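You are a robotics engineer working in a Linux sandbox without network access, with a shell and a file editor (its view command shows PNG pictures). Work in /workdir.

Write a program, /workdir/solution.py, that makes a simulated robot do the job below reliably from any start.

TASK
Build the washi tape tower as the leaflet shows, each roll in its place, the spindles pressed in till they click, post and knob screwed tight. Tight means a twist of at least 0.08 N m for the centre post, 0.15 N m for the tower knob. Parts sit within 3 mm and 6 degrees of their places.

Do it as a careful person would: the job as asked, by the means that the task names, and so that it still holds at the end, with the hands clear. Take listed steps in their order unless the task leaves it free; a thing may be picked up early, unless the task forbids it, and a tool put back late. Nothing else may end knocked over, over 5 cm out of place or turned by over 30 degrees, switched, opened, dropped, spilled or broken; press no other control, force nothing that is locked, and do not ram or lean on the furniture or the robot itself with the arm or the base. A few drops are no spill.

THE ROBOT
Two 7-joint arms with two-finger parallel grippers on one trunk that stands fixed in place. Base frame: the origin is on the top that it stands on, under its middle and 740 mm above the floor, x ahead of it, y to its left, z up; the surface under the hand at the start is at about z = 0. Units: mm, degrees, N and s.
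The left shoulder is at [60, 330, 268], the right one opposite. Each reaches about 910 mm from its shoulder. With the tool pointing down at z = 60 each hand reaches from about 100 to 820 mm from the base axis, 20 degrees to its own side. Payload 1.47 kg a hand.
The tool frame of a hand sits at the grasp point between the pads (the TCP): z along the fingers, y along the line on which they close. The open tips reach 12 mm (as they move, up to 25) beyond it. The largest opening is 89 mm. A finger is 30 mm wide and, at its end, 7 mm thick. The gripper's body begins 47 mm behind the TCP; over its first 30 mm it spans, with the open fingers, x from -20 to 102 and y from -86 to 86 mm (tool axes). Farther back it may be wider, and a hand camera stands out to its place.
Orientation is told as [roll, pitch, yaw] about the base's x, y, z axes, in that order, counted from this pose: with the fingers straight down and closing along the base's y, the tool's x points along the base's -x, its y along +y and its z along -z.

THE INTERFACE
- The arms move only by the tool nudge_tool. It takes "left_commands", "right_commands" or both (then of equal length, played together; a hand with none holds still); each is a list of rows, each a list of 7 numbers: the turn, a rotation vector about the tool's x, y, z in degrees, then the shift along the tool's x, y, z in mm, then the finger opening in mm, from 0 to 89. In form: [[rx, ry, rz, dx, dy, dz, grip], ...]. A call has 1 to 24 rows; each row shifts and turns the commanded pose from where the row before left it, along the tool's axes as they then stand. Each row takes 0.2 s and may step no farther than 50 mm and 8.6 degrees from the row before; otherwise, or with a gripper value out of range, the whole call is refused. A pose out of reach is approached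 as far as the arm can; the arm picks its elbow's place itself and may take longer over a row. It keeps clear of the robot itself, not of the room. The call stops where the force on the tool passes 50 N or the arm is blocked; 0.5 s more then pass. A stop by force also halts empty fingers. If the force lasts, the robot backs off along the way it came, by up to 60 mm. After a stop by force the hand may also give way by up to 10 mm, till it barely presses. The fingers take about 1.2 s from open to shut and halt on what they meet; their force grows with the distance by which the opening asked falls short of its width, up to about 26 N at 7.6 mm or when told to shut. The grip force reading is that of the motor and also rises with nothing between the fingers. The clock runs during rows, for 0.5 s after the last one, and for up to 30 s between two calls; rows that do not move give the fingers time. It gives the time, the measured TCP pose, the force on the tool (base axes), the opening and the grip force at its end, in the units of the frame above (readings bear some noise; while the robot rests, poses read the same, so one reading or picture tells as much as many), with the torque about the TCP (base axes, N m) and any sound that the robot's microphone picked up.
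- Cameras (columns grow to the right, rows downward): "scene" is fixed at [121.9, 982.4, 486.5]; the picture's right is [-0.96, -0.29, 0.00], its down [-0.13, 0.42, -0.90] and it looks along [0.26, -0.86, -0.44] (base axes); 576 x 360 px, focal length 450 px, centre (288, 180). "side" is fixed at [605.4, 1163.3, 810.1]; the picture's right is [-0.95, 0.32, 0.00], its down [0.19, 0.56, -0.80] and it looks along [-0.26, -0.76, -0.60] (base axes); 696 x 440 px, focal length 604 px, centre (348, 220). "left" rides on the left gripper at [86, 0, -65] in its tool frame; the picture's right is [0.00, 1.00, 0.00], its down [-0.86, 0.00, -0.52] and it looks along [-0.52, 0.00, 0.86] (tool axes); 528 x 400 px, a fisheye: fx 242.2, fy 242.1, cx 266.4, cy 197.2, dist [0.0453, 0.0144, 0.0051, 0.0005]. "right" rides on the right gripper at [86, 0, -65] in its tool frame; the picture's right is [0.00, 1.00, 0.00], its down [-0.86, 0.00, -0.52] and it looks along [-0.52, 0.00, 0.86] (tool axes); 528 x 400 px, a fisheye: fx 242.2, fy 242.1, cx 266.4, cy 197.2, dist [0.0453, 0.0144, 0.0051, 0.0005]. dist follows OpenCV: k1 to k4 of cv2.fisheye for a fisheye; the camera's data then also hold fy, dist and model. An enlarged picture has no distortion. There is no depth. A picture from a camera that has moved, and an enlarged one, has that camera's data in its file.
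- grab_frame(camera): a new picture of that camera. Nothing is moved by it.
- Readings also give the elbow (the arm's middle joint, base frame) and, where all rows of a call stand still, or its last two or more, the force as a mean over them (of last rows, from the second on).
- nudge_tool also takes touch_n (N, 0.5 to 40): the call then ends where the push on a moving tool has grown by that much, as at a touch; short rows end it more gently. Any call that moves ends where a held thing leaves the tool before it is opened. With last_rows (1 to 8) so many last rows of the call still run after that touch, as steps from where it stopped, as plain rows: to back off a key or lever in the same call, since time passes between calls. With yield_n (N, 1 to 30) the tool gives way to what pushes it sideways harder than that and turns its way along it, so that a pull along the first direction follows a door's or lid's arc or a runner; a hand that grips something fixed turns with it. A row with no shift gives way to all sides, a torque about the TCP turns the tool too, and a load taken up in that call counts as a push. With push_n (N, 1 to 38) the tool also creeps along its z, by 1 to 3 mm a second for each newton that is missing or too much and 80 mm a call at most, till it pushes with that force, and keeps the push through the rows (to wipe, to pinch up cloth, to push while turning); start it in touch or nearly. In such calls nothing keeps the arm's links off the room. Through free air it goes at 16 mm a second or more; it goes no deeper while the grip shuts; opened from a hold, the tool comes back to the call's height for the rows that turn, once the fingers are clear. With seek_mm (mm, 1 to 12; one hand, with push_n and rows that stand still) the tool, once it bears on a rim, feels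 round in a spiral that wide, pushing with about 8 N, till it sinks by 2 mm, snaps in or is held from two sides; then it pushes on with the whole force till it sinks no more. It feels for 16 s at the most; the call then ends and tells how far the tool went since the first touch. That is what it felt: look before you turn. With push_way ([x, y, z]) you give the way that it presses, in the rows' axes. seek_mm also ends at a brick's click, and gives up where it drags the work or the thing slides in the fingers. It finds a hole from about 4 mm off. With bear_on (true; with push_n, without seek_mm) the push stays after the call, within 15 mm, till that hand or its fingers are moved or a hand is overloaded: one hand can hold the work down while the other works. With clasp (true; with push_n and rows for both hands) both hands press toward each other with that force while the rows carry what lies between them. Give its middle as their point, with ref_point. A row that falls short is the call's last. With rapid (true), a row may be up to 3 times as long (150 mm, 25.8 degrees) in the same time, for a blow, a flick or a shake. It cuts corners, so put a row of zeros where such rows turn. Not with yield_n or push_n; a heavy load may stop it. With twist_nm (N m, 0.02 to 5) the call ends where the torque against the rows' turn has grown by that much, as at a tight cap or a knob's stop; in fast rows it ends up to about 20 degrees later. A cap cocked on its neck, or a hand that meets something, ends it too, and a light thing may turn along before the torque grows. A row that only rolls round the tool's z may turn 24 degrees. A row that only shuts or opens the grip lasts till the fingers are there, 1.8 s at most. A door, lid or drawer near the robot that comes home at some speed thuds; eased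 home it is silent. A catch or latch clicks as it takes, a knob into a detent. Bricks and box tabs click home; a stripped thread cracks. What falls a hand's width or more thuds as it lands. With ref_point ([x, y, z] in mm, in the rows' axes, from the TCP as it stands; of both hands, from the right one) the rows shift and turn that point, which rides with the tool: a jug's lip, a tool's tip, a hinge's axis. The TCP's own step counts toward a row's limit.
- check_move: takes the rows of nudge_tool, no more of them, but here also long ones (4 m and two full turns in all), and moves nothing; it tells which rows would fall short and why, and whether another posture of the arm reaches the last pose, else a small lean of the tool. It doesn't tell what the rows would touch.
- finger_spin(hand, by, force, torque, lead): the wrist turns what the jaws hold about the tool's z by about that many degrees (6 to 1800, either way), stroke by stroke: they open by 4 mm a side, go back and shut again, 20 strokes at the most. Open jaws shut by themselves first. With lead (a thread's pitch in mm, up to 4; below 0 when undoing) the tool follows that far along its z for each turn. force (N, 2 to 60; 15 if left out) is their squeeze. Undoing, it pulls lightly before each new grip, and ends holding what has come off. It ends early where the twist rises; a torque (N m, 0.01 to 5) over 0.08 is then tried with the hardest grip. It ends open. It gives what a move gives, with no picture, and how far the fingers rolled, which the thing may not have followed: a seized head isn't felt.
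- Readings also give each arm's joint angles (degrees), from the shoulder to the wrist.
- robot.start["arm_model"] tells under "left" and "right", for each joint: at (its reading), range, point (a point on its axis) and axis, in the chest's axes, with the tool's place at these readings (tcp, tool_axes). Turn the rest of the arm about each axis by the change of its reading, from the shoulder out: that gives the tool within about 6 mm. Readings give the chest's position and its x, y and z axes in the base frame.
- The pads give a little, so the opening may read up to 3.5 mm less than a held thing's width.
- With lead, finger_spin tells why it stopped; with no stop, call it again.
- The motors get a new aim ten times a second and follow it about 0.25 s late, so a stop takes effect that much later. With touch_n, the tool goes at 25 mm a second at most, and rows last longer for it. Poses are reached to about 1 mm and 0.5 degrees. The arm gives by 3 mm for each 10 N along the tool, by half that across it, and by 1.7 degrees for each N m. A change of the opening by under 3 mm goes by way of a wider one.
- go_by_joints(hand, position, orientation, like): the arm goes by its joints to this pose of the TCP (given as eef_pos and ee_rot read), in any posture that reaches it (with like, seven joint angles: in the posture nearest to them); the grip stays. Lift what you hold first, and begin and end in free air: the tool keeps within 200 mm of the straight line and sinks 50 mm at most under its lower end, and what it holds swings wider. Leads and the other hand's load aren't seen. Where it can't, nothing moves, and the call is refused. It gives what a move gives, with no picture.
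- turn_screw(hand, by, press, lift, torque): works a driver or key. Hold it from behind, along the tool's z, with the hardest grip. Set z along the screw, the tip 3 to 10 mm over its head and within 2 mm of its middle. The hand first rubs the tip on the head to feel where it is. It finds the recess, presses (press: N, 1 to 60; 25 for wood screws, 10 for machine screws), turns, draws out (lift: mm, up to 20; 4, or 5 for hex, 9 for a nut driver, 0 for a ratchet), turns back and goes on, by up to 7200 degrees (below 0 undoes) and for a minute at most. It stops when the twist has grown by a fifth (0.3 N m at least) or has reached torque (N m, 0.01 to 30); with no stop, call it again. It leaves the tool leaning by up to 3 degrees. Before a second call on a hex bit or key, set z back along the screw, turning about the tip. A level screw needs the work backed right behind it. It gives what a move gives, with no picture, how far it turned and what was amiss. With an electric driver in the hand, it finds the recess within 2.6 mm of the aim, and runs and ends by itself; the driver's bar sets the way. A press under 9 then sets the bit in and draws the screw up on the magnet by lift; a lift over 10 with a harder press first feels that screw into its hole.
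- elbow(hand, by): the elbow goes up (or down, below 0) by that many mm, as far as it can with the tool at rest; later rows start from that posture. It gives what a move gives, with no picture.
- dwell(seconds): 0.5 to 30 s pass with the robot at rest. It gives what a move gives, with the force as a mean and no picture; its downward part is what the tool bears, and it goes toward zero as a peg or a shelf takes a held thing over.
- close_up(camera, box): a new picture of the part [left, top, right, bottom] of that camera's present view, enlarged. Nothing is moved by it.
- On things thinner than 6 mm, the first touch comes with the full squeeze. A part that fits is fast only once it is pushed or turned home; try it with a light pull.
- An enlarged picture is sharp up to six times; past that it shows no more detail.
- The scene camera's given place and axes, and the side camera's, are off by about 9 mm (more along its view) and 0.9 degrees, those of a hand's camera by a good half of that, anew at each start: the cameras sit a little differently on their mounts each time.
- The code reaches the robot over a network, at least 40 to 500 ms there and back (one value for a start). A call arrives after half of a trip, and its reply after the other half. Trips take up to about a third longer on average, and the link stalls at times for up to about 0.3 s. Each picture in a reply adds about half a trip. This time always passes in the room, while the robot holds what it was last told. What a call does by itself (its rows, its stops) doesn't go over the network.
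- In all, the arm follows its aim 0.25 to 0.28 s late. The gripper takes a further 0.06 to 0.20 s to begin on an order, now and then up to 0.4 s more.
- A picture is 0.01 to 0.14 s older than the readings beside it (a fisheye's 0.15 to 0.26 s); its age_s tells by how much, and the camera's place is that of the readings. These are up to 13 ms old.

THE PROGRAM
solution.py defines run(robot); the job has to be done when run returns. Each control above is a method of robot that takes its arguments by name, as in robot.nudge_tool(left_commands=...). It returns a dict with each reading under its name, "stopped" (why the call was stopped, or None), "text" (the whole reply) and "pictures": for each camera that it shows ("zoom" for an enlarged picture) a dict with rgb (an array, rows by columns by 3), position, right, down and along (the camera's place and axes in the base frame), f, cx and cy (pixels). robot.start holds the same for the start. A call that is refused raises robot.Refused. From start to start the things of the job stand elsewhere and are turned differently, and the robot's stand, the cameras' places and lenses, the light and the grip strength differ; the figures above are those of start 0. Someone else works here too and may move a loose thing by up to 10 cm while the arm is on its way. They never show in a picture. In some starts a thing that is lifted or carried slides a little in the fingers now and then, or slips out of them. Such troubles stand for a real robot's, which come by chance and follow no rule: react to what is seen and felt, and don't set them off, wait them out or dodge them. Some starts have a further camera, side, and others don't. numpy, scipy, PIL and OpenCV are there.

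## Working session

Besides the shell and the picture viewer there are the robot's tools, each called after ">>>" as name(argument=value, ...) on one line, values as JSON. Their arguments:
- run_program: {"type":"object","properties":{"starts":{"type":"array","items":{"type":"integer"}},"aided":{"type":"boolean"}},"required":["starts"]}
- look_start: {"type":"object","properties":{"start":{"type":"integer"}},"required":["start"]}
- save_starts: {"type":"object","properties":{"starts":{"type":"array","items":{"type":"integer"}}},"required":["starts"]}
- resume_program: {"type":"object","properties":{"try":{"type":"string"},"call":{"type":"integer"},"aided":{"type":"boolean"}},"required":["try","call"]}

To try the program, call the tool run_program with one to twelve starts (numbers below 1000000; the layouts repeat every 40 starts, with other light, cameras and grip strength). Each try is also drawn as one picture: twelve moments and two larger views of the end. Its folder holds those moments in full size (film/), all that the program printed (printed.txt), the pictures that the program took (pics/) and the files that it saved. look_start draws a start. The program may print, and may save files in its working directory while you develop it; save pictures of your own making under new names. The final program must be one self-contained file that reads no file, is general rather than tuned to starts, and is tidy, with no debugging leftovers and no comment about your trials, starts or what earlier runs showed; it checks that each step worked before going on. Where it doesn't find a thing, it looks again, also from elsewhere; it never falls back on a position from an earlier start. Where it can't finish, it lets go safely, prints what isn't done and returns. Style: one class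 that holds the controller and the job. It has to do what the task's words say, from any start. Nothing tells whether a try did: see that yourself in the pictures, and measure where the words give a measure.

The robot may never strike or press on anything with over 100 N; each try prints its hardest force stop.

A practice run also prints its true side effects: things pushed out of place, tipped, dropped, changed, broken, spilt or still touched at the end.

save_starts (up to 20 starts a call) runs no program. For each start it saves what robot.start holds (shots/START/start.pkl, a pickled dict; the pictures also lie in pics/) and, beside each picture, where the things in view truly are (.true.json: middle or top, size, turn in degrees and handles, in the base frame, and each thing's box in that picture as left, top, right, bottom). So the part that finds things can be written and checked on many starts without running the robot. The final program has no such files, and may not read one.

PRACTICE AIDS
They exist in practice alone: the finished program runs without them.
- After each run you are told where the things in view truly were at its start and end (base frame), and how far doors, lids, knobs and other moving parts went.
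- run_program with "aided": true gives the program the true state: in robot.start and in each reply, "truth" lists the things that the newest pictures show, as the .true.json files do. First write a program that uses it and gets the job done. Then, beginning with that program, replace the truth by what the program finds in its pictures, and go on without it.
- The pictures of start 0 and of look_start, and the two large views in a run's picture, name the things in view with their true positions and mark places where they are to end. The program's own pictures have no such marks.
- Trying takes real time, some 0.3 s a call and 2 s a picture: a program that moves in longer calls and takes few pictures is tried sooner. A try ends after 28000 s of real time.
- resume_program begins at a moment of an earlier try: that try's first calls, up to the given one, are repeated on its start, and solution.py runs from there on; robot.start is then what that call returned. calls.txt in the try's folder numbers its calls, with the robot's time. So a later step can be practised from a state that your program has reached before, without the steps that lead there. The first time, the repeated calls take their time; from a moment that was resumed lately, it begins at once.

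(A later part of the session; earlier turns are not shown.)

View /workdir/v/a.png

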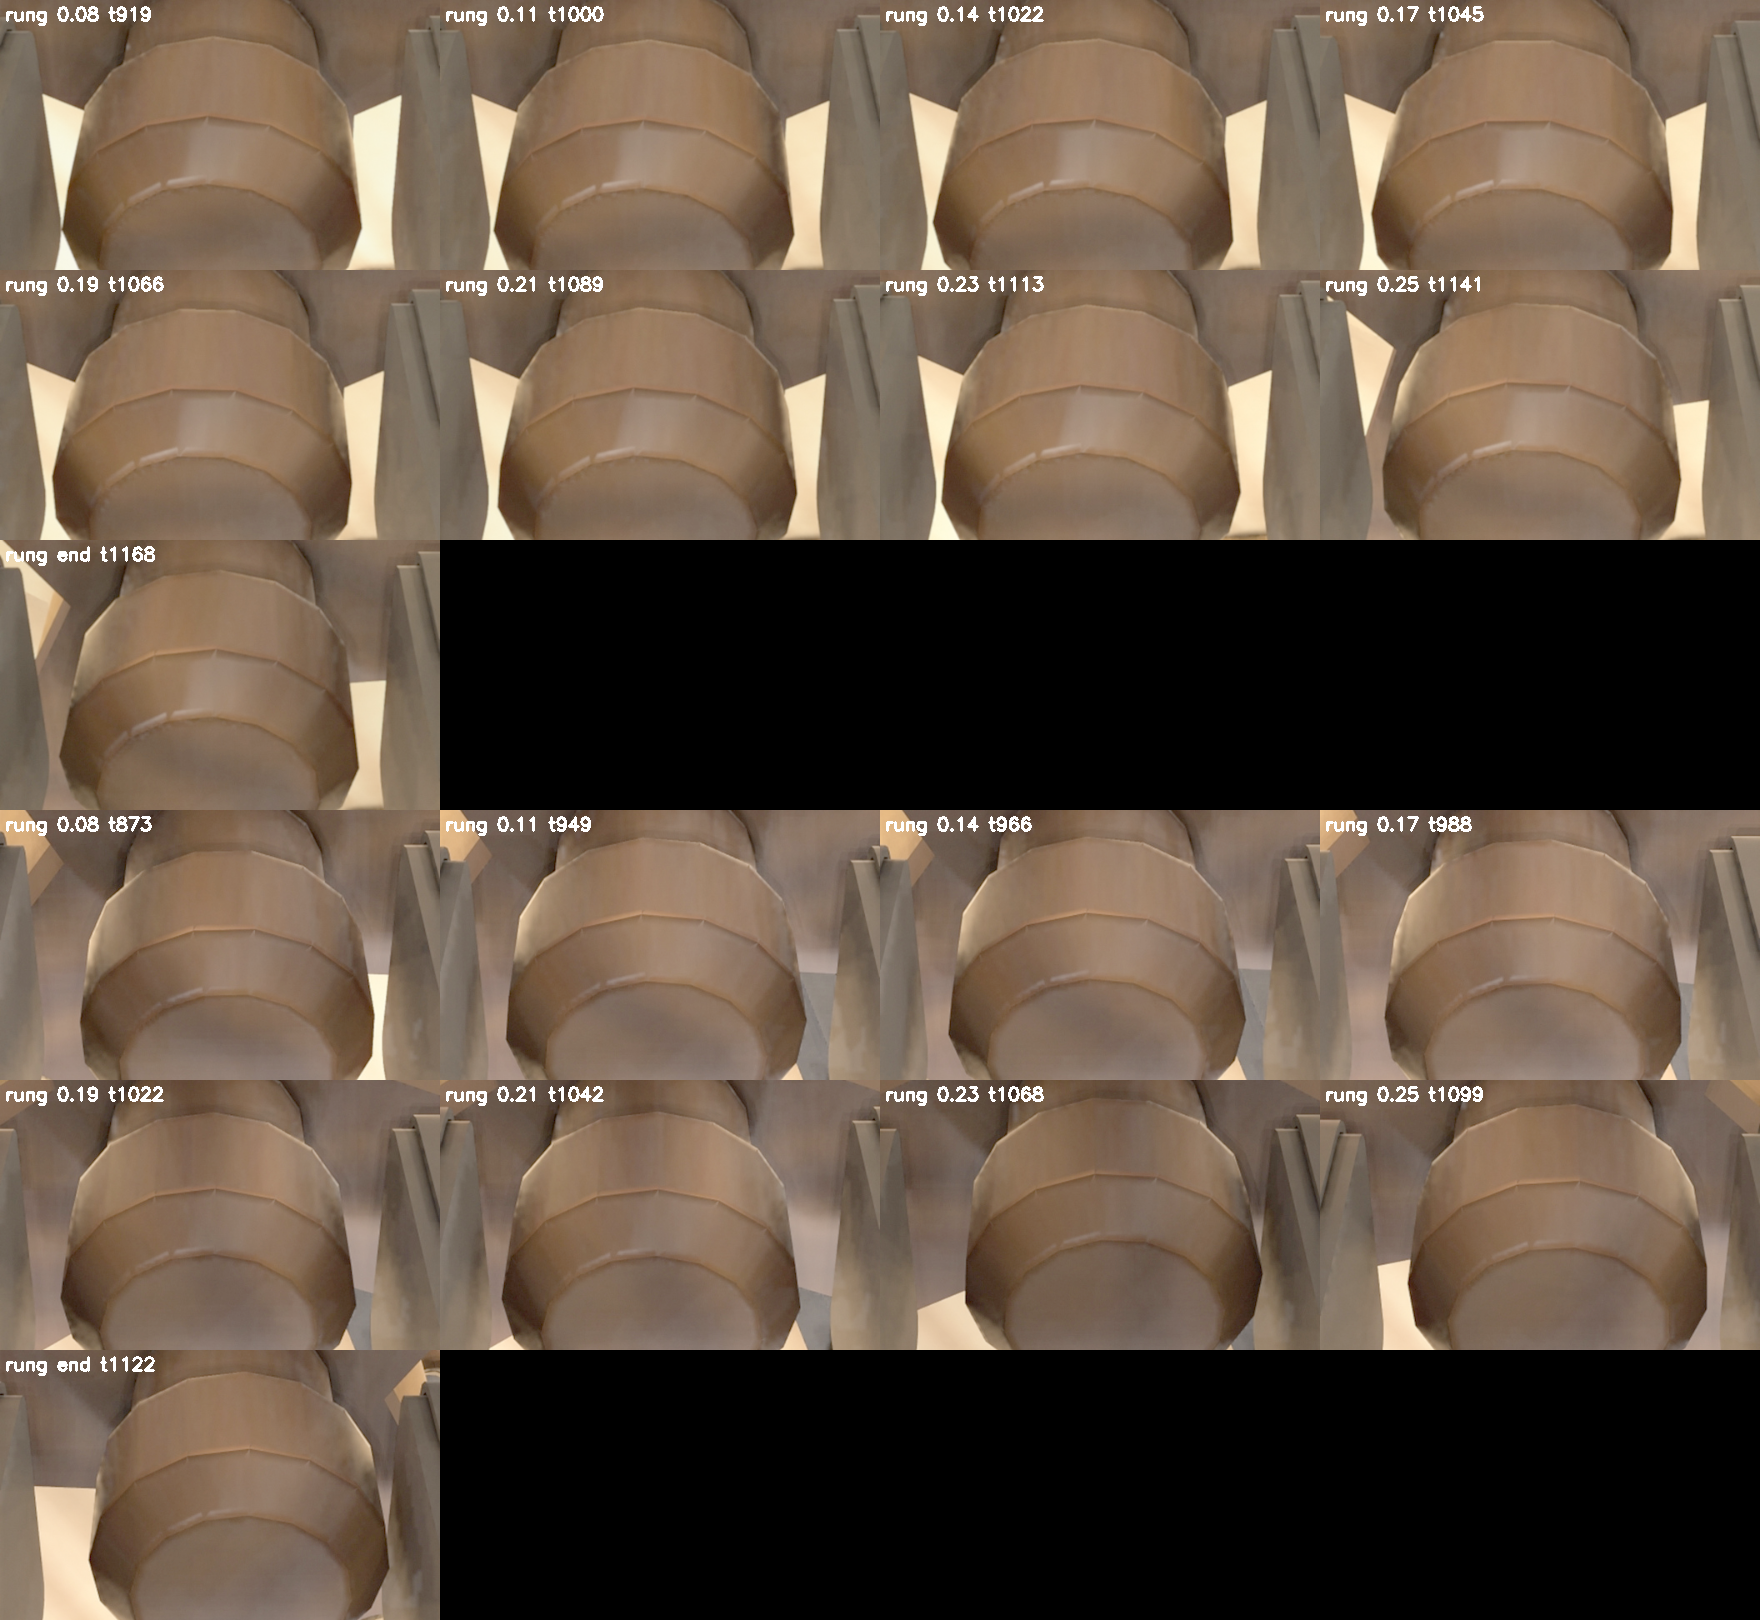

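```bash
cd /workdir && cat parts/30_vision.py parts/40_scan.py
```

```text
    # ------------------------------------------------------------------ shapes

    def circle(self, radius, height, centre=np.zeros(3)):
        """Rows of point, tangent and the normal of a face that must be in view."""
        angles = np.linspace(0.0, 360.0, int(np.clip(3.0 * radius, 12, 90)), endpoint=False)
        out = self.ray(angles)
        return np.hstack([centre + radius * out + height * UP, self.ray(angles + 90.0), 0.0 * out])

    def line(self, start, end, face=np.zeros(3)):
        length = np.linalg.norm(end - start)
        count = int(max(length / 2.5, 1))
        points = start + np.outer((np.arange(count) + 0.5) / count, end - start)
        return np.hstack([points, np.tile([*(end - start) / length, *face], (count, 1))])

    def make_shapes(self):
        """For each kind of thing its sharp edges, its turned sides and cylinders that fill it."""
        shapes = {}
        for kind, profile in PROFILES.items():
            spans = [(*low, *high) for low, high in zip(profile, profile[1:]) if high[1] > low[1]]
            shapes[kind] = SimpleNamespace(
                edges=[self.circle(*corner) for corner in profile],
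                sides=[(r0, z0, z1) for r0, z0, r1, z1 in spans if r0 == r1],
                solids=[(0.0, 0.0, min(r0, r1), z0, z1) for r0, z0, r1, z1 in spans])
        for kind, circles in SKINS.items():
            shapes[kind].skin = np.vstack([self.circle(*circle)[:, :3] for circle in circles])
        shapes["base"].edges += [self.circle(*ring, socket) for socket in SOCKETS for ring in RING_CIRCLES]
        plate = shapes["plate"] = SimpleNamespace(edges=[self.circle(3.7, 9.0)], sides=[], solids=[])
        plate.skin = np.vstack([self.line(0.2 * socket, 0.8 * socket)[:, :3] for socket in SOCKETS]) + 9.0 * UP
        for socket in SOCKETS:
            out = socket / 46.0
            side = np.cross(UP, out)
            corners = [along * out + across * side
                       for along, across in ((8.66, -15), (60, -15), (60, 15), (8.66, 15))]
            for start, end in zip(corners, corners[1:]):
                plate.edges += [self.line(start + 9.0 * UP, end + 9.0 * UP),
                                self.line(start, end, np.cross(end - start, UP))]
            plate.edges.append(self.circle(5.7, 9.0, socket))
            plate.solids += [(*(along * out[:2]), 15.0, 0.0, 9.0) for along in (10.0, 28.0, 45.0)]
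        for shape in shapes.values():
            shape.edges = np.vstack(shape.edges)
        shapes["holder"] = SimpleNamespace(solids=[(0.0, 0.0, 40.0, 0.0, 16.0)])
        shapes["column"] = SimpleNamespace(solids=[(0.0, 0.0, 64.0, 0.0, 15.0), (0.0, 0.0, 50.0, 0.0, 330.0)])
        return shapes

    @staticmethod
    def thing(kind, pos, rot=np.eye(3)):
        return SimpleNamespace(kind=kind, pos=np.array(pos, float), rot=rot)

    @staticmethod
    def part(kind, colour, name, ring, height):
        width, depth, entry = HANDLING[kind]
        return SimpleNamespace(
            kind=kind, colour=colour, name=name, ring=ring, height=height, width=width, depth=depth, entry=entry,
            pos=None, rot=np.eye(3), last_seen=None, hand=None, in_hand=None, disturbed=False, mishaps=0,
            slid=False, placed=False, fast=kind not in TIGHT)

    @staticmethod
    def tips(gap):
        """How far the finger tips reach beyond the TCP."""
        return np.interp(gap, [16, 26, 42, 58, 74, 89], [25.0, 24.8, 23.6, 21.2, 17.5, 12.0])

    def hand_boxes(self, gap):
        """The hand as boxes in the tool frame: rows of lower and upper corners."""
        tip, half = self.tips(gap), gap / 2.0
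        finger = [(-15.5, half, tip - 42, 15.5, half + 7, tip), (-9, half, tip - 50, 9, half + 13, tip - 9),
                  (-14, half, -48, 14, half + 30, tip - 45), (-14, 0, -80, 14, half + 47, -44)]
        mirrored = [(x0, -y1, z0, x1, -y0, z1) for x0, y0, z0, x1, y1, z1 in finger]
        body = [(-24, -50, -100, 24, 50, -47), (-37, -50, -200, 37, 50, -100), (-55, -25, -119, -32, 25, -82),
                (30, -15, -99, 112, 15, -65)]
        return np.array(finger + mirrored + body, float)

    # ------------------------------------------------------------------ pictures

    def view(self, hand, picture):
        """A picture with the camera and the hand as they stood when it was taken."""
        return SimpleNamespace(
            hand=hand, rgb=picture["rgb"],
            origin=np.array(picture["position"], float),
            axes=np.array([picture["right"], picture["down"], picture["along"]], float).T,
            focal=np.array([picture["f"], picture.get("fy", picture["f"])]),
            centre=np.array([picture["cx"], picture["cy"]]), dist=picture.get("dist"),
            tool=self.pose(hand), gap=self.gap(hand))

    def grab(self, hand):
        return self.view(hand, self.call("grab_frame", camera=hand)["pictures"][hand])

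    def zoom(self, hand, things, margin=8.0):
        """An enlarged picture of things."""
        lens, (pos, rot) = self.arms[hand].lens, self.pose(hand)
        lens.origin, lens.axes = pos + rot @ CAMERA_AT, rot @ CAMERA_AXES
        points, across = self.contours(lens.origin, things)
        pixels = self.project(lens, np.vstack([points + margin * across, points - margin * across]))
        size = np.array(lens.rgb.shape[1::-1]) - 1
        low, high = np.clip(pixels.min(0), 0, size), np.clip(pixels.max(0), 0, size)
        side = np.clip((high - low).max(), 80, 300)
        low = np.clip((low + high - side) / 2, 0, size - side)
        reply = self.call("close_up", camera=hand, box=[int(value) for value in (*low, *(low + side))])
        return self.view(hand, reply["pictures"]["zoom"])

    def camera(self, view):
        """The place and axes of a view's camera, corrected for the error of its mount."""
        mount = self.arms[view.hand].mount
        return view.origin + view.axes @ mount[:3], view.axes @ self.turn(mount[3:])

    def project(self, view, points):
        origin, axes = self.camera(view)
        local = (points - origin) @ axes
        if view.dist is None:
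            scale = 1.0 / np.maximum(local[..., 2], 1e-3)
        else:
            radius = self.flat(local) + 1e-9
            angle = np.arctan2(radius, local[..., 2])
            scale = angle * np.polyval([*view.dist[::-1], 1.0], angle ** 2) / radius
        return (view.centre + view.focal * local[..., :2] * scale[..., None]).astype(np.float32)

    def sample(self, view, points):
        """The picture's colours at an array of points with two leading axes."""
        if not hasattr(view, "smooth"):
            view.smooth = cv2.GaussianBlur(view.rgb.astype(np.float32), (0, 0), 0.6 if view.dist is not None else 1.0)
        return cv2.remap(view.smooth, self.project(view, points), None, cv2.INTER_LINEAR,
                         borderMode=cv2.BORDER_REPLICATE)

    def visible(self, view, points, things=()):
        """Which points are in the picture and hidden neither by the fingers nor by things."""
        eye = self.camera(view)[0]
        pixels = self.project(view, points)
        seen = ((pixels > 4) & (pixels < np.array(view.rgb.shape[1::-1]) - 5)).all(-1)
        if view.dist is not None:
            seen &= self.flat(pixels - view.centre) < 1.1 * view.focal[0]
        pos, rot = view.tool
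        start, way = (eye - pos) @ rot, (points - eye) @ rot + 1e-9
        for box in self.hand_boxes(view.gap)[:9]:
            low, high = (box[:3] - 0.7 - start) / way, (box[3:] + 0.7 - start) / way
            enter, leave = np.minimum(low, high).max(-1), np.maximum(low, high).min(-1)
            seen &= (enter > leave) | (enter > 0.99) | (leave < 0.0)
        return seen & self.in_sight(eye, points, things)

    def in_sight(self, eye, points, things):
        seen = np.ones(points.shape[:-1], bool)
        for thing in things:
            start, way = (eye - thing.pos) @ thing.rot, (points - eye) @ thing.rot + 1e-9
            for x, y, radius, bottom, top in self.shapes[thing.kind].solids:
                low, high = (bottom + 0.2 - start[2]) / way[..., 2], (top - 0.2 - start[2]) / way[..., 2]
                enter, leave = np.maximum(np.minimum(low, high), 0.0), np.minimum(np.maximum(low, high), 1.0)
                off = start[:2] - (x, y)
                nearest = np.clip(-way[..., :2] @ off / self.flat(way) ** 2, enter, leave)
                seen &= (enter > leave) | (self.flat(off + nearest[..., None] * way[..., :2]) > radius - 0.25)
        return seen

    def contours(self, eye, things):
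        """Points on the edges of things as seen from eye, and across each edge a unit step."""
        points, tangents = [], []
        for thing in things:
            shape, start = self.shapes[thing.kind], (eye - thing.pos) @ thing.rot
            rows = [shape.edges[np.einsum("ij,ij->i", shape.edges[:, 6:], start - shape.edges[:, :3]) >= 0.0]]
            for radius, bottom, top in shape.sides:
                if self.flat(start) > radius + 1.0:
                    spread = np.degrees(np.arccos(radius / self.flat(start)))
                    for out in radius * self.ray(self.heading(start) + np.array([-spread, spread])):
                        rows.append(self.line(out + bottom * UP, out + top * UP))
            rows = np.vstack(rows)
            points.append(thing.pos + rows[:, :3] @ thing.rot.T)
            tangents.append(rows[:, 3:6] @ thing.rot.T)
        points, tangents = np.vstack(points), np.vstack(tangents)
        across = np.cross(points - eye, tangents)
        return points, across / np.linalg.norm(across, axis=1, keepdims=True)

    def outline(self, view, things, others):
        points, across = self.contours(self.camera(view)[0], things)
        seen = self.visible(view, points, [*things, *others])
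        return points[seen], across[seen]

    def edge_profiles(self, view, points, across, offsets):
        """How strong an edge is, from 0 to 1, at these offsets across each point."""
        pixel = np.median(np.linalg.norm(points - view.origin, axis=1)) / view.focal[0]
        colours = self.sample(view, points[:, None] + across[:, None] * offsets[:, None])
        half = max(int(round(1.0 * pixel / (offsets[1] - offsets[0]))), 1)
        padded = np.pad(colours, ((0, 0), (half, half), (0, 0)), mode="edge")
        change = np.linalg.norm(padded[:, 2 * half:] - padded[:, :-2 * half], axis=2)
        change /= colours.mean(2) + 25.0
        return change / (change + 0.12), pixel

    def match(self, views, things, spread, others=(), axes=np.eye(3), search=True):
        """Moves things as one body till their outline lies on the edges in the pictures.

        spread tells how far each of three shifts and three turns about axes may be off, and
        with six more numbers the same for the camera's mount. Returns how good the match is.
        """
        spread = np.r_[spread, np.zeros(12 - len(spread))]
        free = spread > 0
        random = np.random.default_rng(0)
        total, quality = np.zeros(free.sum()), 0.0
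        for stage in range(3):
            pivot, slopes, profiles, pixels = things[0].pos, [], [], []
            reach = 2.5 * spread[:3].max() + 2.0 if search and stage == 0 else 3.0
            offsets = np.arange(-reach, reach + 0.01, 0.1)
            for view in views:
                points, across = self.outline(view, things, others)
                if len(points) < 8:
                    continue
                eye, eye_axes = self.camera(view)
                slopes.append(np.hstack([
                    across @ axes, np.radians(np.cross(points - pivot, across)) @ axes,
                    -across @ view.axes, -np.radians(np.cross(points - eye, across)) @ eye_axes])[:, free])
                profile, pixel = self.edge_profiles(view, points, across, offsets)
                profiles.append(profile)
                pixels.append(np.full(len(points), max(pixel, 0.2)))
            if not slopes:
                return 0.0
            slopes, profiles, pixels = np.vstack(slopes), np.vstack(profiles), np.concatenate(pixels)
            step = np.zeros(free.sum())
            if search and stage == 0:
                some = random.permutation(len(slopes))[:400]
                for scale in (1.0, 0.4, 0.15):
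                    trials = step + scale * spread[free] * random.uniform(-2.0, 2.0, (1500, len(step)))
                    index = np.clip(np.rint((trials @ slopes[some].T + reach) / 0.1), 0, len(offsets) - 1)
                    step = trials[profiles[some, index.astype(int)].mean(1).argmax()]
            peaks = np.zeros_like(profiles)
            inner = profiles[:, 1:-1]
            peaks[:, 1:-1] = inner * ((inner >= profiles[:, :-2]) & (inner > profiles[:, 2:]))
            for width in (2.5, 1.8, 1.3, 1.3):
                miss = (offsets - (slopes @ step)[:, None]) / (width * pixels[:, None])
                scores = peaks * np.exp(-0.5 * miss ** 2)
                weights = (scores.max(1) / pixels) ** 2
                prior = 1.0 / spread[free] ** 2
                step = np.linalg.solve((slopes.T * weights) @ slopes + np.diag(prior),
                                       slopes.T @ (weights * offsets[scores.argmax(1)]) - prior * total)
            total += step
            quality = scores.max(1).mean()
            change = np.zeros(12)
            change[free] = step
            self.arms[views[0].hand].mount += change[6:]
            turn = self.turn(axes @ change[3:6])
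            for thing in things:
                thing.pos, thing.rot = pivot + turn @ (thing.pos - pivot) + axes @ change[:3], turn @ thing.rot
        return quality

    # ------------------------------------------------------------------ searching the table

    def plan_view(self, view):
        """The picture laid onto the table: its edges by their doubled angle, its warmth, and a weight."""
        if not hasattr(view, "plan"):
            eye, span = self.camera(view)[0], np.arange(-240, 241) * CELL
            around = np.dstack([*np.meshgrid(span, span), np.full((481, 481), -eye[2])])
            colours = self.sample(view, eye + around)
            slope = cv2.Sobel(colours, -1, 1, 0) + 1j * cv2.Sobel(colours, -1, 0, 1)
            edge = (slope ** 2).sum(2) / (4.0 * (colours.mean(2) + 25.0)) ** 2
            edge /= np.abs(edge) + 0.12 * np.sqrt(np.abs(edge)) + 1e-6
            weight = np.clip(1.0 - (self.flat(around) / (1.3 * eye[2])) ** 2, 0.0, 1.0)
            weight[weight > 0] *= self.visible(view, (eye + around)[weight > 0], self.fixtures)
            weight = cv2.erode(weight, np.ones((5, 5)))
            warmth = (colours[..., 0] - colours[..., 2]) / (colours.sum(2) + 15.0)
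            view.plan = (np.dstack([edge.real, edge.imag, warmth, weight > 0]) * weight[..., None]).astype(np.float32)
        return view.plan

    def level(self, view, z, x=MAP_X[None], y=MAP_Y[:, None]):
        """The edges and weights of a view at points of height z, by default at the map's cells."""
        eye = self.camera(view)[0]
        scale = eye[2] / (eye[2] - z) / CELL
        u, v = np.broadcast_arrays((x - eye[0]) * scale + 240, (y - eye[1]) * scale + 240)
        return cv2.remap(self.plan_view(view), u.astype(np.float32), v.astype(np.float32), cv2.INTER_LINEAR)

    def scan(self, views, kind, rot, z, levels):
        """For each cell of the map, how well the edges fit a thing that lies there."""
        thing, eye = self.thing(kind, z * UP, rot), 1e4 * UP + 1.0
        points, across = self.contours(eye, [thing])
        keep = self.in_sight(eye, points, [thing]) & (points[:, 2] > 3.0)
        points, normals = points[keep], (across[keep, 0] + 1j * across[keep, 1]) ** 2
        score = 0.0
        heights = np.round(points[:, 2] / 5.0) * 5.0
        half = int(self.flat(points).max() / CELL) + 2
        for height in np.unique(heights):
            if height not in levels:
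                total = sum(self.level(view, height) for view in views)
                levels[height] = total[..., :2] / (total[..., 3:] + 0.25)
            kernel = np.zeros((2 * half + 1,) * 2, complex)
            cells = np.rint(points[heights == height, 1::-1] / CELL).astype(int) + half
            np.add.at(kernel, tuple(cells.T), normals[heights == height] / len(points))
            score += cv2.filter2D(levels[height][..., 0], -1, kernel.real)
            score += cv2.filter2D(levels[height][..., 1], -1, kernel.imag)
        radius, bottom, top = (self.shapes[kind].sides or [(0, 0, 0)])[0]
        if rot[2, 2] > 0.9 and top - bottom > 50.0:
            sides, weight = 0.0, 2.0
            for view in views:
                eye = self.camera(view)[0]
                out = (MAP_X[None] - eye[0]) + 1j * (MAP_Y[:, None] - eye[1]) + 1e-3
                side = (1j * out / np.abs(out)).astype(np.complex64)
                normal = side ** 2
                for sign in (-radius, radius):
                    for height in (25.0, 40.0, 55.0, 68.0):
                        edge = self.level(view, height, MAP_X + sign * side.real, MAP_Y[:, None] + sign * side.imag)
                        sides += edge[..., 0] * normal.real + edge[..., 1] * normal.imag
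                        weight += edge[..., 3]
            score = 0.4 * score + 0.6 * sides / weight
        return score

    def candidates(self, views, kind, poses, count, levels, allowed=True):
        """The best places for a thing in any of these poses, each a turn and a height."""
        scores = np.array([self.scan(views, kind, rot, z, levels) for rot, z in poses])
        best, found = scores.max(0) * allowed, []
        for _ in range(count):
            row, column = np.unravel_index(best.argmax(), best.shape)
            rot, z = poses[scores[:, row, column].argmax()]
            found.append(self.thing(kind, [MAP_X[column], MAP_Y[row], z], rot))
            found[-1].score = best[row, column]
            cv2.circle(best, (int(column), int(row)), 10, 0.0, -1)
        return found

    def colour(self, views, thing, others=()):
        """A part's colour against the table round it: brightness, red to green, yellow to blue."""
        shape, tints = self.shapes[thing.kind], []
        for view in views:
            points = thing.pos + shape.skin @ thing.rot.T
            points = points[self.visible(view, points, [thing, *others])]
            ground = self.at_height(thing.pos, 0.0) + self.circle(45.0, 0.0)[:, :3]
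            ground = ground[self.visible(view, ground, [thing, *others])]
            if len(points) > 5 and len(ground) > 20 and self.flat(thing.pos - view.origin) < 1.1 * view.origin[2]:
                own, table = (np.log(np.median(self.sample(view, p[None])[0], 0) + 10.0) for p in (points, ground))
                tints.append(own - table)
        if not tints:
            return np.full(3, 9.0)
        red, green, blue = np.median(tints, 0)
        return np.array([(red + green + blue) / 3.0, red - green, (red + green) / 2.0 - blue])

    def mismatch(self, part, colour):
        return np.linalg.norm((colour - COLOURS[part.colour]) / [0.22, 0.06, 0.08])

    def map_table(self, views):
        """Finds the foot of the leaflets and the cells that lie on the table before them."""
        total = sum(self.level(view, 0.0) for view in views)
        warmth, seen = total[..., 2] / (total[..., 3] + 1e-6), total[..., 3] > 0.05
        reach = np.hypot(MAP_X - self.base.pos[0], MAP_Y[:, None] - self.base.pos[1])
        warmth /= np.median(warmth[seen & (reach < 200.0)])
        wood = (seen & (warmth > 0.6)).astype(np.float32)
        _, labels, stats, _ = cv2.connectedComponentsWithStats((seen & (warmth < 0.6)).astype(np.uint8))
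        paper = (labels > 0) & (stats[labels, cv2.CC_STAT_AREA] > 900)
        onset = paper & (np.roll(cv2.blur(wood, (61, 1)), 31, 1) > 0.55) & (MAP_X > self.base.pos[0] + 80.0)
        feet = np.where(onset.any(1), MAP_X[onset.argmax(1)], MAP_X[-1])
        self.leaflet = np.median(feet[np.abs(MAP_Y - self.base.pos[1]) < 150.0])
        self.boards = minimum_filter1d(np.minimum(median_filter(feet, 15), self.leaflet + 185.0), 9)
        self.bare = cv2.blur(wood, (45, 45)) * (MAP_X < self.boards[:, None])
```

```bash
cd /workdir && cat parts/50_survey.py parts/60_plan.py; cat edit.py; cat t9.py
```

```text
    # ------------------------------------------------------------------ finding the parts

    def seat(self, part):
        """Where a part's foot belongs."""
        socket = SOCKETS[self.sockets[part.ring]] if part.ring else np.zeros(3)
        return self.base.pos + self.base.rot @ socket + part.height * UP

    def things(self, but=()):
        """All that stands on the table, with the fitted parts where the base has them."""
        for part in self.parts:
            if part.placed:
                part.pos, part.rot = self.seat(part), self.base.rot
        return [thing for thing in (self.base, *self.fixtures, *self.parts)
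                if thing.pos is not None and not any(thing is other for other in but)]

    def frame(self):
        """The base and the parts that are fixed to it without play."""
        self.things()
        return [self.base] + [part for part in self.parts if part.placed and part.kind in ("post", "spindle")]

    def viewpoint(self, hand, pos, rot):
        """Travels to a pose, or as near to it as is easy for the arm."""
        for shoulder, far in ((self.arms[self.other(hand)].shoulder, 2000.0), (self.arms[hand].shoulder, 640.0)):
            radius = np.clip(self.flat(pos - shoulder), 290.0, far)
            pos = self.at_height(shoulder + radius * self.ray(self.heading(pos - shoulder)), pos[2])
        roll = self.wrist_angles(hand, pos, rot)[1]
        rot = self.turn(UP * (np.clip(roll, -150.0, 150.0) - roll)) @ rot
        if not self.reachable(hand, pos, rot):
            return False
        self.travel(hand, pos, rot)
        return True

    def tell_rings(self, view, base, built):
        """Tells the sockets apart by the colours of their rings. Returns False if these are not plain to see."""
        tints = []
        for socket in SOCKETS:
            points = base.pos + self.circle(23.6, 15.0, socket)[:, :3] @ base.rot.T
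            points = points[self.visible(view, points, built)]
            if len(points) > 5:
                red, green, _ = np.median(self.sample(view, points[None])[0], 0) + 10.0
                tints.append(np.log(red / green))
        if len(tints) < 3 or np.diff(np.sort(tints)).min() < 0.15:
            return False
        self.sockets = dict(zip(("green", "brown", "red"), np.argsort(tints)))
        return True

    def find_base(self, hand):
        """Looks for the base till one picture shows it clearly."""
        middle = self.heading(self.base.rot[:, 0])
        poses = [(self.turn(UP * (middle + angle)), 0.0) for angle in range(-60, 60, 6)]
        stands = [(330, 120, 90), (330, 330, -90), (330, 0, -90), (330, 480, 90),
                  (330, -100, 90), (330, 600, -90), (400, 200, 0), (400, -100, 0)]
        if self.base.pos is not None:
            stands = [(*(self.base.pos - 40.0 * self.ray(heading))[:2], heading) for heading in (-90, 0, 70)] + stands
        for x, y, heading in stands:
            if not self.viewpoint(hand, np.array([x, y, 320.0]), self.tool(heading)):
                continue
            base = self.candidates([self.grab(hand)], "base", poses, 1, {})[0]
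            view = self.zoom(hand, [base], 15.0)
            built = [self.thing(part.kind, base.pos + base.rot @ socket + part.height * UP)
                     for part in self.parts if part.placed
                     for socket in (SOCKETS if part.ring else np.zeros((1, 3)))]
            quality = self.match([view], [base], [4, 4, 0.5 if self.arms[hand].calibrated else 6, 0, 0, 2], built)
            self.log("base", base.pos, base.score, quality)
            if quality > 0.5 and (self.parts[4].placed or self.tell_rings(view, base, built)):
                self.base.pos, self.base.rot = self.at_height(base.pos, 0.0), base.rot
                return
        raise RuntimeError("the base is not to be seen")

    def calibrate(self, hand):
        """Finds the error of a hand camera's mount from views of the base from all round."""
        arm, views, rows, places = self.arms[hand], [], [], []
        azimuth = self.heading(self.base.pos - arm.shoulder)
        for roll, height, lean in ((-135, 220, 0), (-45, 260, -25), (45, 200, 0), (135, 280, 0),
                                   (0, 220, -15), (90, 240, 15), (-90, 240, 0)):
            pos = self.at_height(self.base.pos + 30.0 * self.ray(azimuth + roll), height)
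            if len(views) == 4 or not self.viewpoint(hand, pos, self.tool(azimuth + roll, lean)):
                continue
            view, seen = self.zoom(hand, [self.base], 15.0), self.thing("base", self.base.pos, self.base.rot)
            others = self.things(but=[self.base])
            if max(self.match([view], [seen], [spread, spread, 5, 0, 0, 2], others) for spread in (8, 3)) > 0.5:
                views.append(view)
                rows.append(np.hstack([view.axes, -np.eye(3)[:, :2]]))
                places.append(seen.pos)
                self.base.rot = seen.rot
        if len(views) < 3:
            raise RuntimeError("the base is not where it was seen")
        solution = np.linalg.lstsq(np.vstack(rows), -np.concatenate(places), rcond=None)[0]
        arm.mount[:3] += solution[:3]
        self.base.pos = self.at_height(solution[3:], 0.0)
        spread = [2, 2, 0, 0, 0, 1, 4, 4, 4, 0.6, 0.6, 0.6]
        quality = self.match(views, [self.base], spread, self.things(but=[self.base]), search=False)
        self.log("calibrated", hand, quality, self.base.pos, arm.mount)
        if quality < 0.5:
            arm.mount[:] = 0.0
            raise RuntimeError("the views of the base do not agree")
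        arm.calibrated = True

    def survey_views(self, shift):
        """Pictures of the whole table round the base, from both directions."""
        views = []
        for x, y, heading in ((90, 330, -70), (-70, 130, -110), (90, -60, -70), (-70, -260, -110), (70, -380, -80),
                              (-90, -230, 80), (90, -50, 70), (-90, 130, 90), (90, 300, 70), (-70, 420, 100)):
            pos = np.array([np.clip(self.base.pos[0], 310.0, 390.0) + x, self.base.pos[1] + y + shift, 300.0])
            if self.viewpoint("left", pos, self.tool(heading + 0.2 * shift)):
                views.append(self.grab("left"))
        return views

    def resting_poses(self, kind, fallen):
        """Groups of turns and heights at which a kind of part may rest on the table."""
        if kind == "plate":
            return [[(self.turn(UP * angle), 0.0) for angle in range(0, 120, 6)]]
        poses = [[(np.eye(3), IN_HOLDER if kind == "post" else 0.0)]]
        if fallen and kind == "post":
            poses.append([(np.eye(3), 0.0)])
        if fallen:
            poses.append([(self.turn(UP * angle) @ LYING, HANDLING[kind][0] / 2.0) for angle in range(0, 360, 10)])
        return poses

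    def middle(self, thing):
        return thing.pos + thing.rot[:, 2] * max(solid[4] for solid in self.shapes[thing.kind].solids) / 2.0

    def identify(self, views, centre, reach):
        """Gives each part that is lost, or lay within reach of centre, the place that fits it best."""
        loose = [part for part in self.parts
                 if not part.placed and (part.pos is None or self.flat(part.pos - centre) < reach)]
        x, y = MAP_X[None], MAP_Y[:, None]
        allowed = ((self.bare > 0.35) & (np.hypot(x - self.base.pos[0], y - self.base.pos[1]) > 76.0)
                   & (np.hypot(x - centre[0], y - centre[1]) < reach + 30.0))
        levels, offers, others = {}, [], self.things(but=loose)
        for kind in dict.fromkeys(part.kind for part in loose):
            parts = [part for part in loose if part.kind == kind]
            for poses in self.resting_poses(kind, any(part.disturbed for part in parts)):
                for thing in self.candidates(views, kind, poses, len(parts) + 3, levels, allowed):
                    near = [view for view in views if self.flat(thing.pos - view.origin) < 1.1 * view.origin[2]]
                    if thing.score < 0.2 or not near:
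                        continue
                    spread = [1.5, 1.5, 0, 0, 0, 3 if len(poses) > 1 else 0]
                    merit = thing.score + self.match(near, [thing], spread, others, search=len(poses) > 1)
                    colour = self.colour(near, thing, others)
                    thing.colour = colour
                    offers += [(merit - 0.08 * self.mismatch(part, colour), part, thing) for part in parts]
        settled = [part for part in self.parts if not part.placed and not any(part is other for other in loose)]
        for merit, part, thing in sorted(offers, key=lambda offer: -offer[0]):
            if merit > 0.75 and not any(other is part or self.overlap(thing, other) for other in settled):
                part.pos, part.rot = thing.pos, thing.rot
                settled.append(part)
                self.log("  found", part.name, part.pos, part.rot[:, 2], merit, thing.colour, self.mismatch(part, thing.colour))
        post = self.parts[0]
        if not post.placed and post.pos is not None and post.pos[2] == IN_HOLDER:
            self.fixtures[3:] = [self.thing("holder", self.at_height(post.pos, 0.0))]

    def overlap(self, first, second):
        widths = [70.0 if thing.kind == "plate" else HANDLING[thing.kind][0] for thing in (first, second)]
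        return self.flat(self.middle(first) - self.middle(second)) < 0.45 * sum(widths)

    def survey(self):
        """Finds the base and all loose parts; looks again from elsewhere for those it misses."""
        self.set_grip("left", OPEN)
        self.find_base("left")
        if not self.arms["left"].calibrated:
            self.calibrate("left")
        views = []
        for shift in (0.0, 90.0, -90.0):
            views += self.survey_views(shift)
            self.keep("survey", views)
            self.map_table(views)
            self.identify(views, self.base.pos, 1000.0)
            missing = [part for part in self.parts if part.pos is None]
            if not missing:
                return
            for part in missing:
                part.disturbed = True
        self.log("missing", [part.name for part in missing])

    def seek(self, part):
        """Looks for a lost part round the place where it was, on its seat, and all over the table."""
        part.disturbed, hand, views = True, self.hand, []
        if part.last_seen is not None and self.arms[hand].calibrated:
            self.set_grip(hand, OPEN)
            azimuth = self.heading(part.last_seen - self.arms[hand].shoulder)
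            for roll in (-120.0, 0.0, 120.0):
                pos = self.at_height(part.last_seen + 30.0 * self.ray(azimuth + roll), 250.0)
                if self.viewpoint(hand, *self.keep_back(pos, self.tool(azimuth + roll))):
                    views.append(self.grab(hand))
        if views:
            self.keep("seek", views)
            self.identify(views, part.last_seen, 150.0)
            if part.pos is None and self.flat(part.last_seen - self.seat(part)) < 60.0:
                part.placed = self.height_over_seat(part, 0.44) is not None
        if part.pos is None and not part.placed:
            self.survey()
        if part.pos is None and not part.placed:
            raise LookupError(f"the {part.name} is not to be seen anywhere")
    # ------------------------------------------------------------------ choosing a grasp

    def hand_points(self, gap):
        """Points on the surface of the hand, in the tool frame."""
        clouds = []
        for box in self.hand_boxes(gap):
            spans = [np.linspace(low, high, int((high - low) / 10.0) + 2) for low, high in zip(box[:3], box[3:])]
            grid = np.stack(np.meshgrid(*spans), -1).reshape(-1, 3)
            clouds.append(grid[((grid == box[:3]) | (grid == box[3:])).any(1)])
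        return np.vstack(clouds)

    def clearance(self, points, things):
        """The least room between points and the table, leaflets, wall and things."""
        x, y, z = points.T
        room = min((np.interp(y, MAP_Y, self.boards) + 0.55 * z - x).min() - 4.0, self.leaflet + 185.0 - x.max())
        for thing in things:
            if self.flat(thing.pos - points[0]) > 280.0:
                continue
            for cx, cy, radius, bottom, top in self.shapes[thing.kind].solids:
                upright = thing.rot[2, 2] > 0.9
                for along in [top] if upright else np.linspace(bottom, top, 5):
                    centre = thing.pos + thing.rot @ [cx, cy, along] + (0.0 if upright else radius) * UP
                    room = min(room, np.maximum(self.flat(points - centre) - radius, 4.0 * (z - centre[2])).min())
        return room

    def hands_over(self, point, nearest=208.0):
        """The hands whose wrist can stand over a point."""
        radii = {hand: self.flat(point - arm.shoulder) for hand, arm in self.arms.items()}
        return [hand for hand in radii if nearest < radii[hand] < 700.0 and radii[self.other(hand)] > 260.0]

    def merit(self, hand, pos, rot, cloud, things):
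        """How good a pose is for the hand; not above zero if it cannot be used."""
        radius = self.flat(pos - WRIST * rot[:, 2] - self.arms[hand].shoulder)
        roll = abs(self.wrist_angles(hand, pos, rot)[1])
        points = pos + cloud @ rot.T
        if (hand not in self.hands_over(pos - WRIST * rot[:, 2]) or roll > 160.0
                or points[cloud[:, 2] < -30.0, 2].min() < 6.0):
            return 0.0
        ease = 1.0 - roll / 700.0 - max(240.0 - radius, radius - 675.0, 0.0) / 60.0
        return (min(self.clearance(points, things), 25.0) - 3.0) * ease

    def grip_pose(self, part, rot, out):
        """Where the TCP stands to grip a part with these tool axes, out from the part's axis."""
        axis, tip = part.rot[:, 2], self.tips(part.width)
        slope = rot[:, 0] @ axis
        touch = np.clip(-16.0 * slope, -8.0, 8.0)
        point = part.pos + part.rot @ out + axis * (part.depth + (15.5 - abs(touch)) * abs(slope))
        pos = point - rot @ [touch, 0.0, tip]
        if abs(slope) > 0.95:
            pos = self.middle(part) - (tip - 8.0) * rot[:, 2]
        lowest = pos[2] + tip * rot[2, 2] - 15.5 * abs(rot[2, 0])
        return pos + max(2.0 - lowest, 0.0) * UP

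    def grips(self, part, lean):
        """The tool axes and offsets with which a part can be gripped at this lean."""
        if part.kind == "plate":
            return [(self.tool(self.heading(part.rot @ socket) + about, lean), 0.6 * socket)
                    for socket in SOCKETS for about in (0.0, 180.0)]
        if part.rot[2, 2] > 0.9:
            headings = np.arange(0.0, 360.0, 15.0)
        else:
            headings = self.heading(part.rot[:, 2]) + np.array([180.0] if lean else [0.0, 180.0])
        return [(self.tool(heading, lean), np.zeros(3)) for heading in headings]

    def seats(self, part):
        """The poses, alike for its shape, in which a part is brought to its seat."""
        return [self.thing(part.kind, self.seat(part) + 3.0 * UP, self.base.rot @ self.turn(UP * angle))
                for angle in range(0, 360, 120 if part.kind == "plate" else 15)]

    def stands(self, part):
        """Upright poses of a part on free spots of the table."""
        return [self.thing(part.kind, spot, self.turn(UP * angle))
                for spot in self.free_spots() for angle in range(0, 360, 30)]

    def beds(self, part):
        """Lying poses of a part on free spots, from which a leaning hand can stand it up."""
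        beds, cloud, things = [], self.hand_points(part.width + 20.0), self.things(but=[part])
        for spot in self.free_spots():
            for angle in self.heading(spot - self.arms["left"].shoulder) + np.array([-130, -100, -70, 70, 100, 130]):
                bed = SimpleNamespace(**vars(part))
                bed.pos, bed.rot = spot + part.width / 2.0 * UP, self.turn(UP * angle) @ LYING
                bed.pos = bed.pos + self.at_height(spot - self.middle(bed), 0.0)
                rot, out = self.grips(bed, -55.0)[0]
                pos = self.grip_pose(bed, rot, out)
                if self.merit("left", pos, rot, cloud, things) > 6.0 and self.reachable("left", pos, rot):
                    beds.append(bed)
        return beds

    def placing(self, hand, part, in_hand, rests, least=0.0):
        """The best of some poses for a part that lies like this in a hand, with the tool's axes."""
        cloud, things, options = self.hand_points(part.width + 10.0), self.things(but=[part]), []
        for rest in rests:
            rot = rest.rot @ in_hand[1].T
            pos = rest.pos - rot @ in_hand[0]
            beside = [thing for thing in things if thing is self.base or self.flat(thing.pos - rest.pos) > 5.0]
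            in_sight = self.in_sight(pos + rot @ CAMERA_AT, (rest.pos + 12.0 * UP)[None], beside)[0]
            options.append((self.merit(hand, pos, rot, cloud, beside) * (1.0 if in_sight else 0.5), rest, pos, rot))
        for merit, rest, pos, rot in sorted(options, key=lambda option: -option[0])[:4]:
            if merit > least and self.reachable(hand, pos, rot):
                return rest, rot
        return None

    def plan(self, part, rests, leans):
        """Chooses a hand and a grip with which a part can be taken to one of some poses."""
        things, cloud = self.things(but=[part]), self.hand_points(part.width + 20.0)
        for least in (9.0, 0.0):
            for lean in leans:
                for hand in self.arms:
                    picks = [(self.grip_pose(part, rot, out), rot, out) for rot, out in self.grips(part, lean)]
                    picks = [(self.merit(hand, *pick[:2], cloud, things), *pick) for pick in picks]
                    for merit, pos, rot, out in sorted(picks, key=lambda pick: -pick[0])[:6]:
                        in_hand = rot.T @ (part.pos - pos), rot.T @ part.rot
                        if (merit > least and self.reachable(hand, pos, rot)
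                                and self.placing(hand, part, in_hand, rests, least / 3.0)):
                            self.log("plan", part.name, hand, "lean", lean, "heading", self.heading(rot[:, 0]), merit)
                            return hand, rot, out
        return None

    def free_spots(self):
        """Places on the bare table, far from all things, from where a part is easily taken."""
        x, y = np.meshgrid(MAP_X[::10], MAP_Y[::10])
        spots = np.dstack([x, y, 0.0 * x])[(self.bare[::10, ::10] > 0.8) & (x < self.leaflet - 60.0)]
        radii = np.array([self.flat(spots - arm.shoulder) for arm in self.arms.values()])
        spots = spots[(radii.min(0) > 260.0) & (radii[0] < 640.0) & (spots[:, 0] > 150.0)
                      & (self.flat(spots - self.base.pos) < 330.0)]
        room = np.min([self.flat(spots - self.middle(thing)) - (75.0 if thing.kind in ("base", "plate", "column") else 35.0)
                       for thing in self.things()], 0)
        chosen = []
        for spot in spots[np.argsort(-room)][:max(int((room > 45.0).sum()), 1)]:
            if all(self.flat(spot - other) > 90.0 for other in chosen):
                chosen.append(spot)
        return chosen[:4]

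import re
class F:
    def __init__(s,name): s.p='/workdir/parts/'+name; s.s=open(s.p).read()
    def sub(s,name,new):
        m=re.search(r'    (@staticmethod\n    )?def '+name+r'\(.*?(?=\n    def |\n    @|\n    # ---|\Z)',s.s,re.S)
        assert m,name
        s.s=s.s[:m.start()]+(new.strip('\n')+'\n' if new.strip() else '')+s.s[m.end()+(0 if new.strip() else 1):]; return s
    def rep(s,a,b,n=1):
        assert s.s.count(a)>=1,a
        assert n==0 or s.s.count(a)==n,(a,s.s.count(a))
        s.s=s.s.replace(a,b); return s
    def save(s): open(s.p,'w').write(s.s)
from harness import *
K=kept('020_start5')
k=[k for k in K if k['tag']=='seek'][0]
b=restore(k); views=k['views']; part=b.parts[1]
old=[kk for kk in K if kk['tag']=='survey'][0]
bo=restore(old); bo.parts=[kk for kk in K if kk['tag']=='pick'][0]['parts']
X,Y=np.meshgrid(np.arange(200,640,2.),np.arange(-60,460,2.))
G=np.dstack([X,Y,0*X])
def flat(b,v,things):
    c=np.log(b.sample(v,G)+10); eye=b.camera(v)[0]
    w=np.clip(1-(b.flat(G-eye)/(1.3*eye[2]))**2,0,1)*b.visible(v,G,things)
    w=cv2.erode(w.astype(np.float32),np.ones((3,3)))
    m=cv2.GaussianBlur(c*(w>0)[...,None],(0,0),12)/(cv2.GaussianBlur((w>0).astype(np.float32),(0,0),12)[...,None]+1e-3)
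    return c-m,w
F=[flat(bo,v,bo.things()) for v in old['views']]
W=sum(w for _,w in F); ref=sum(c*w[...,None] for c,w in F)/(W[...,None]+1e-6)
N=[flat(b,v,b.things(but=[part])) for v in views]
show=lambda c,w:(np.clip(128+300*c[...,::-1],0,255)*(w>0)[...,None]).astype(np.uint8)
row=[show(ref,W)]+[show(c,w) for c,w in N]
D=[np.linalg.norm(c-ref,axis=2)*(w>0)*(W>0) for c,w in N]
ws=sum(w*(W>0) for _,w in N)
tot=sum(np.minimum(d,.3)*w for d,(_,w) in zip(D,N))/(ws+.05)
g=lambda d:cv2.cvtColor(np.clip(d*800,0,255).astype(np.uint8),cv2.COLOR_GRAY2BGR)
cv2.imwrite('v/a.png',cv2.resize(np.vstack([np.hstack(row),np.hstack([g(tot)]+[g(d) for d in D])]),None,fx=1.8,fy=1.8))
```

```bash
cd /workdir && ls runs | tr '\n' ' '; for d in runs/01[6-9]* runs/02*; do [ -f $d/log.txt ] || continue; n=$(grep -c gripped $d/log.txt); echo "== $d grips $n $(tail -1 $d/log.txt | cut -d' ' -f1)s"; grep -E "TROUBLE|thud|SLID" $d/log.txt | grep -v "does not get tight\|popped" | cut -c1-150 | head -6; done
```

```text
003_start0 004_start0 005_start0 006_start0 007_start0 008_start0 009_start0 010_start0 011_start0 012_start1 012_start2 012_start4 012_start6 013_start0 013_start1 013_start14 013_start19 013_start24 013_start6 013_start7 013_start9 014_start19 015_start0 015_start1 015_start14 015_start24 015_start6 015_start7 016_start0 017_start0 017_start2 017_start3 017_start4 018_start2 019_start2 019_start3 020_start1 020_start3 020_start5 020_start8 021_start1 021_start10 021_start11 021_start12 021_start6 021_start7 021_start8 021_start9 022_start10 022_start11 022_start6 022_start8 023_start10 023_start11 023_start6 023_start8 024_start10 024_start12 024_start6 024_start9 == runs/016_start0 grips 8 1003s
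== runs/017_start0 grips 20 1736s
680 TROUBLE green roll it is not in the fingers [300.10 245.70 27.90] 0.000 
776 TROUBLE green roll the right arm does not reach [228. 306.  83.] [257.60 262.50 209.70] 62.000 
1724 TROUBLE knob the base is not where it was seen [361.90 109.70 165.50] 36.900 
== runs/017_start2 grips 21 1503s
744 TROUBLE teal roll it is not in the fingers [415.70 598.10 27.90] 0.000 
== runs/017_start3 grips 19 1551s
1541 TROUBLE knob the base is not where it was seen [390.80 13.00 166.20] 36.900 
== runs/017_start4 grips 19 1505s
== runs/018_start2 grips 1 1441s
== runs/019_start2 grips 8 1664s
417 TROUBLE centre post the base is not where it was seen [421.30 403.60 160.30] 26.100 
1122 TROUBLE knob the base is not where it was seen [418.30 415.80 176.50] 37.700 poppoppop
1272 TROUBLE knob the base is not to be seen [399.70 -99.70 321.20] 47.100 poppoppop
1431 TROUBLE knob the base is not to be seen [400.20 -99.60 319.50] 57.500 poppoppop
1585 TROUBLE knob the base is not to be seen [401.70 -101.00 320.20] 67.700 poppoppop
== runs/019_start3 grips 14 2452s
949 TROUBLE knob it does not go in [382.80 7.80 137.40] 27.800 
1086 TROUBLE knob it does not go in [383.30 7.70 137.90] 27.800 
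1135 TROUBLE knob the left arm was stopped: stopped in row 1 (left hand): the held thing left the tool; the commanded pose is now the measured one [31
1354 TROUBLE knob it does not go in [373.70 20.60 136.00] 28.100 
1393 TROUBLE knob it is not where it was seen [321.20 -239.30 90.40] 47.200 
1582 TROUBLE knob it does not go in [374.80 21.00 135.40] 27.900 
== runs/020_start1 grips 35 2755s
1583 TROUBLE knob the base is not where it was seen [299.60 381.30 176.10] 37.700 False True
1799 TROUBLE knob a spindle is not clicked in [299.60 382.60 178.60] 37.600 True True
1967 TROUBLE knob a spindle is not clicked in [299.60 385.00 175.00] 37.300 True True
2111 TROUBLE knob a spindle is not clicked in [301.60 384.70 177.50] 37.400 True True
2243 TROUBLE knob a spindle is not clicked in [300.20 386.10 176.30] 37.500 True True
2409 TROUBLE knob a spindle is not clicked in [300.50 387.10 178.30] 37.700 True True
== runs/020_start3 grips 9 2247s
1111 TROUBLE knob the base is not where it was seen [375.00 16.00 154.10] 27.100 False False
1249 TROUBLE knob the base is not to be seen [400.20 -100.90 320.50] 27.100 False False
1389 TROUBLE knob the base is not to be seen [399.40 -100.40 320.30] 27.100 False False
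1536 TROUBLE knob the base is not to be seen [400.20 -100.70 319.00] 27.100 False False
1680 TROUBLE knob the base is not to be seen [399.80 -100.30 318.90] 27.100 False False
1826 TROUBLE knob the base is not to be seen [399.90 -100.60 319.00] 27.100 False False
== runs/020_start5 grips 7 1170s
649 HEARD nudge_tool thud
649 TROUBLE spindle in the brown ring the left arm was stopped: stopped in row 13 (left hand): the held thing left the tool; the commanded pose is now
909 TROUBLE spindle in the red ring it is not where it was seen [183.10 328.60 128.80] 46.400 True False
== runs/020_start8 grips 9 2316s
437 TROUBLE centre post the base is not where it was seen [286.90 -47.60 159.20] 26.400 False False
1200 TROUBLE knob the base is not where it was seen [284.70 -46.50 155.00] 27.200 False False
1331 TROUBLE knob the base is not to be seen [400.40 -100.40 320.20] 27.200 False False
1478 TROUBLE knob the base is not to be seen [400.20 -99.50 321.20] 27.200 False False
1616 TROUBLE knob the base is not to be seen [399.80 -98.10 320.50] 27.200 False False
1761 TROUBLE knob the base is not to be seen [401.10 -100.40 320.60] 27.200 False False
== runs/021_start1 grips 2 223s
223 TROUBLE centre post it is not seen on the tower [342.90 389.20 190.00] 27.900 0
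== runs/021_start10 grips 10 1709s
== runs/021_start11 grips 10 1354s
496 SLID [0.39 0.59 3.27] 0.573
== runs/021_start12 grips 10 1486s
151 SLID [2.44 -0.27 -2.67] 0.733
532 SLID [-2.03 -0.58 2.23] 0.570
1084 TROUBLE knob the base is not where it was seen [412.50 286.20 173.30] 37.200 3
== runs/021_start6 grips 10 1665s
1483 TROUBLE knob a spindle does not click in [318.70 -41.20 164.70] 0.000 1
== runs/021_start7 grips 1 200s
200 TROUBLE centre post it is not seen on the tower [406.00 22.30 190.20] 27.900 0
== runs/021_start8 grips 10 1741s
600 SLID [-0.13 -0.03 2.54] 0.550
== runs/021_start9 grips 3 804s
605 SLID [-2.54 -0.44 2.08] 0.658
804 TROUBLE spindle in the brown ring it is not seen on the tower [455.30 303.20 190.50] 35.500 0
== runs/022_start10 grips 3 526s
526 TROUBLE knob it is not in the fingers [477.80 6.10 36.30] 0.000 0
== runs/022_start11 grips 6 1710s
982 TROUBLE knob the left arm does not reach [435.  49. 172.] [433.90 50.00 171.90] 37.100 0
1339 TROUBLE knob the left arm does not reach [422.  46. 172.] [421.10 45.80 170.90] 37.200 0
1710 TROUBLE knob the left arm does not reach [411.  43. 172.] [409.10 44.00 171.70] 37.500 0
== runs/022_start6 grips 8 1294s
== runs/022_start8 grips 6 723s
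723 TROUBLE plate it is not in the fingers [256.90 -377.70 30.70] 0.100 0
== runs/023_start10 grips 8 1454s
== runs/023_start11 grips 1 191s
134 TROUBLE centre post the left arm was stopped: stopped in row 7 (left hand): the held thing left the tool; the commanded pose is now the measured o
156 TROUBLE centre post no hand gets at it [428.10 -22.80 250.30] 88.200 0
191 TROUBLE centre post no hand gets at it [473.90 -159.10 250.20] 88.200 0
== runs/023_start6 grips 8 1620s
139 SLID [-1.71 -1.21 2.56] [-0.35 5.90 -0.01] 0.469
139 SLID [-2.43 -1.28 21.58] [0.17 1.34 0.00] 0.713
== runs/023_start8 grips 1 521s
166 SLID [-2.63 -0.36 22.64] [0.01 1.86 0.00] 0.637
227 TROUBLE centre post it is not seen on the tower [295.90 -41.50 189.30] 27.500 0
== runs/024_start10 grips 9 1188s
== runs/024_start12 grips 9 1324s
== runs/024_start6 grips 8 988s
614 TROUBLE spindle in the red ring it is not in the fingers [260.60 -26.20 109.10] 9.900 0
988 TROUBLE knob no hand can get straight over it [266.30 54.90 35.50] 0.000 1
== runs/024_start9 grips 9 1139s
```

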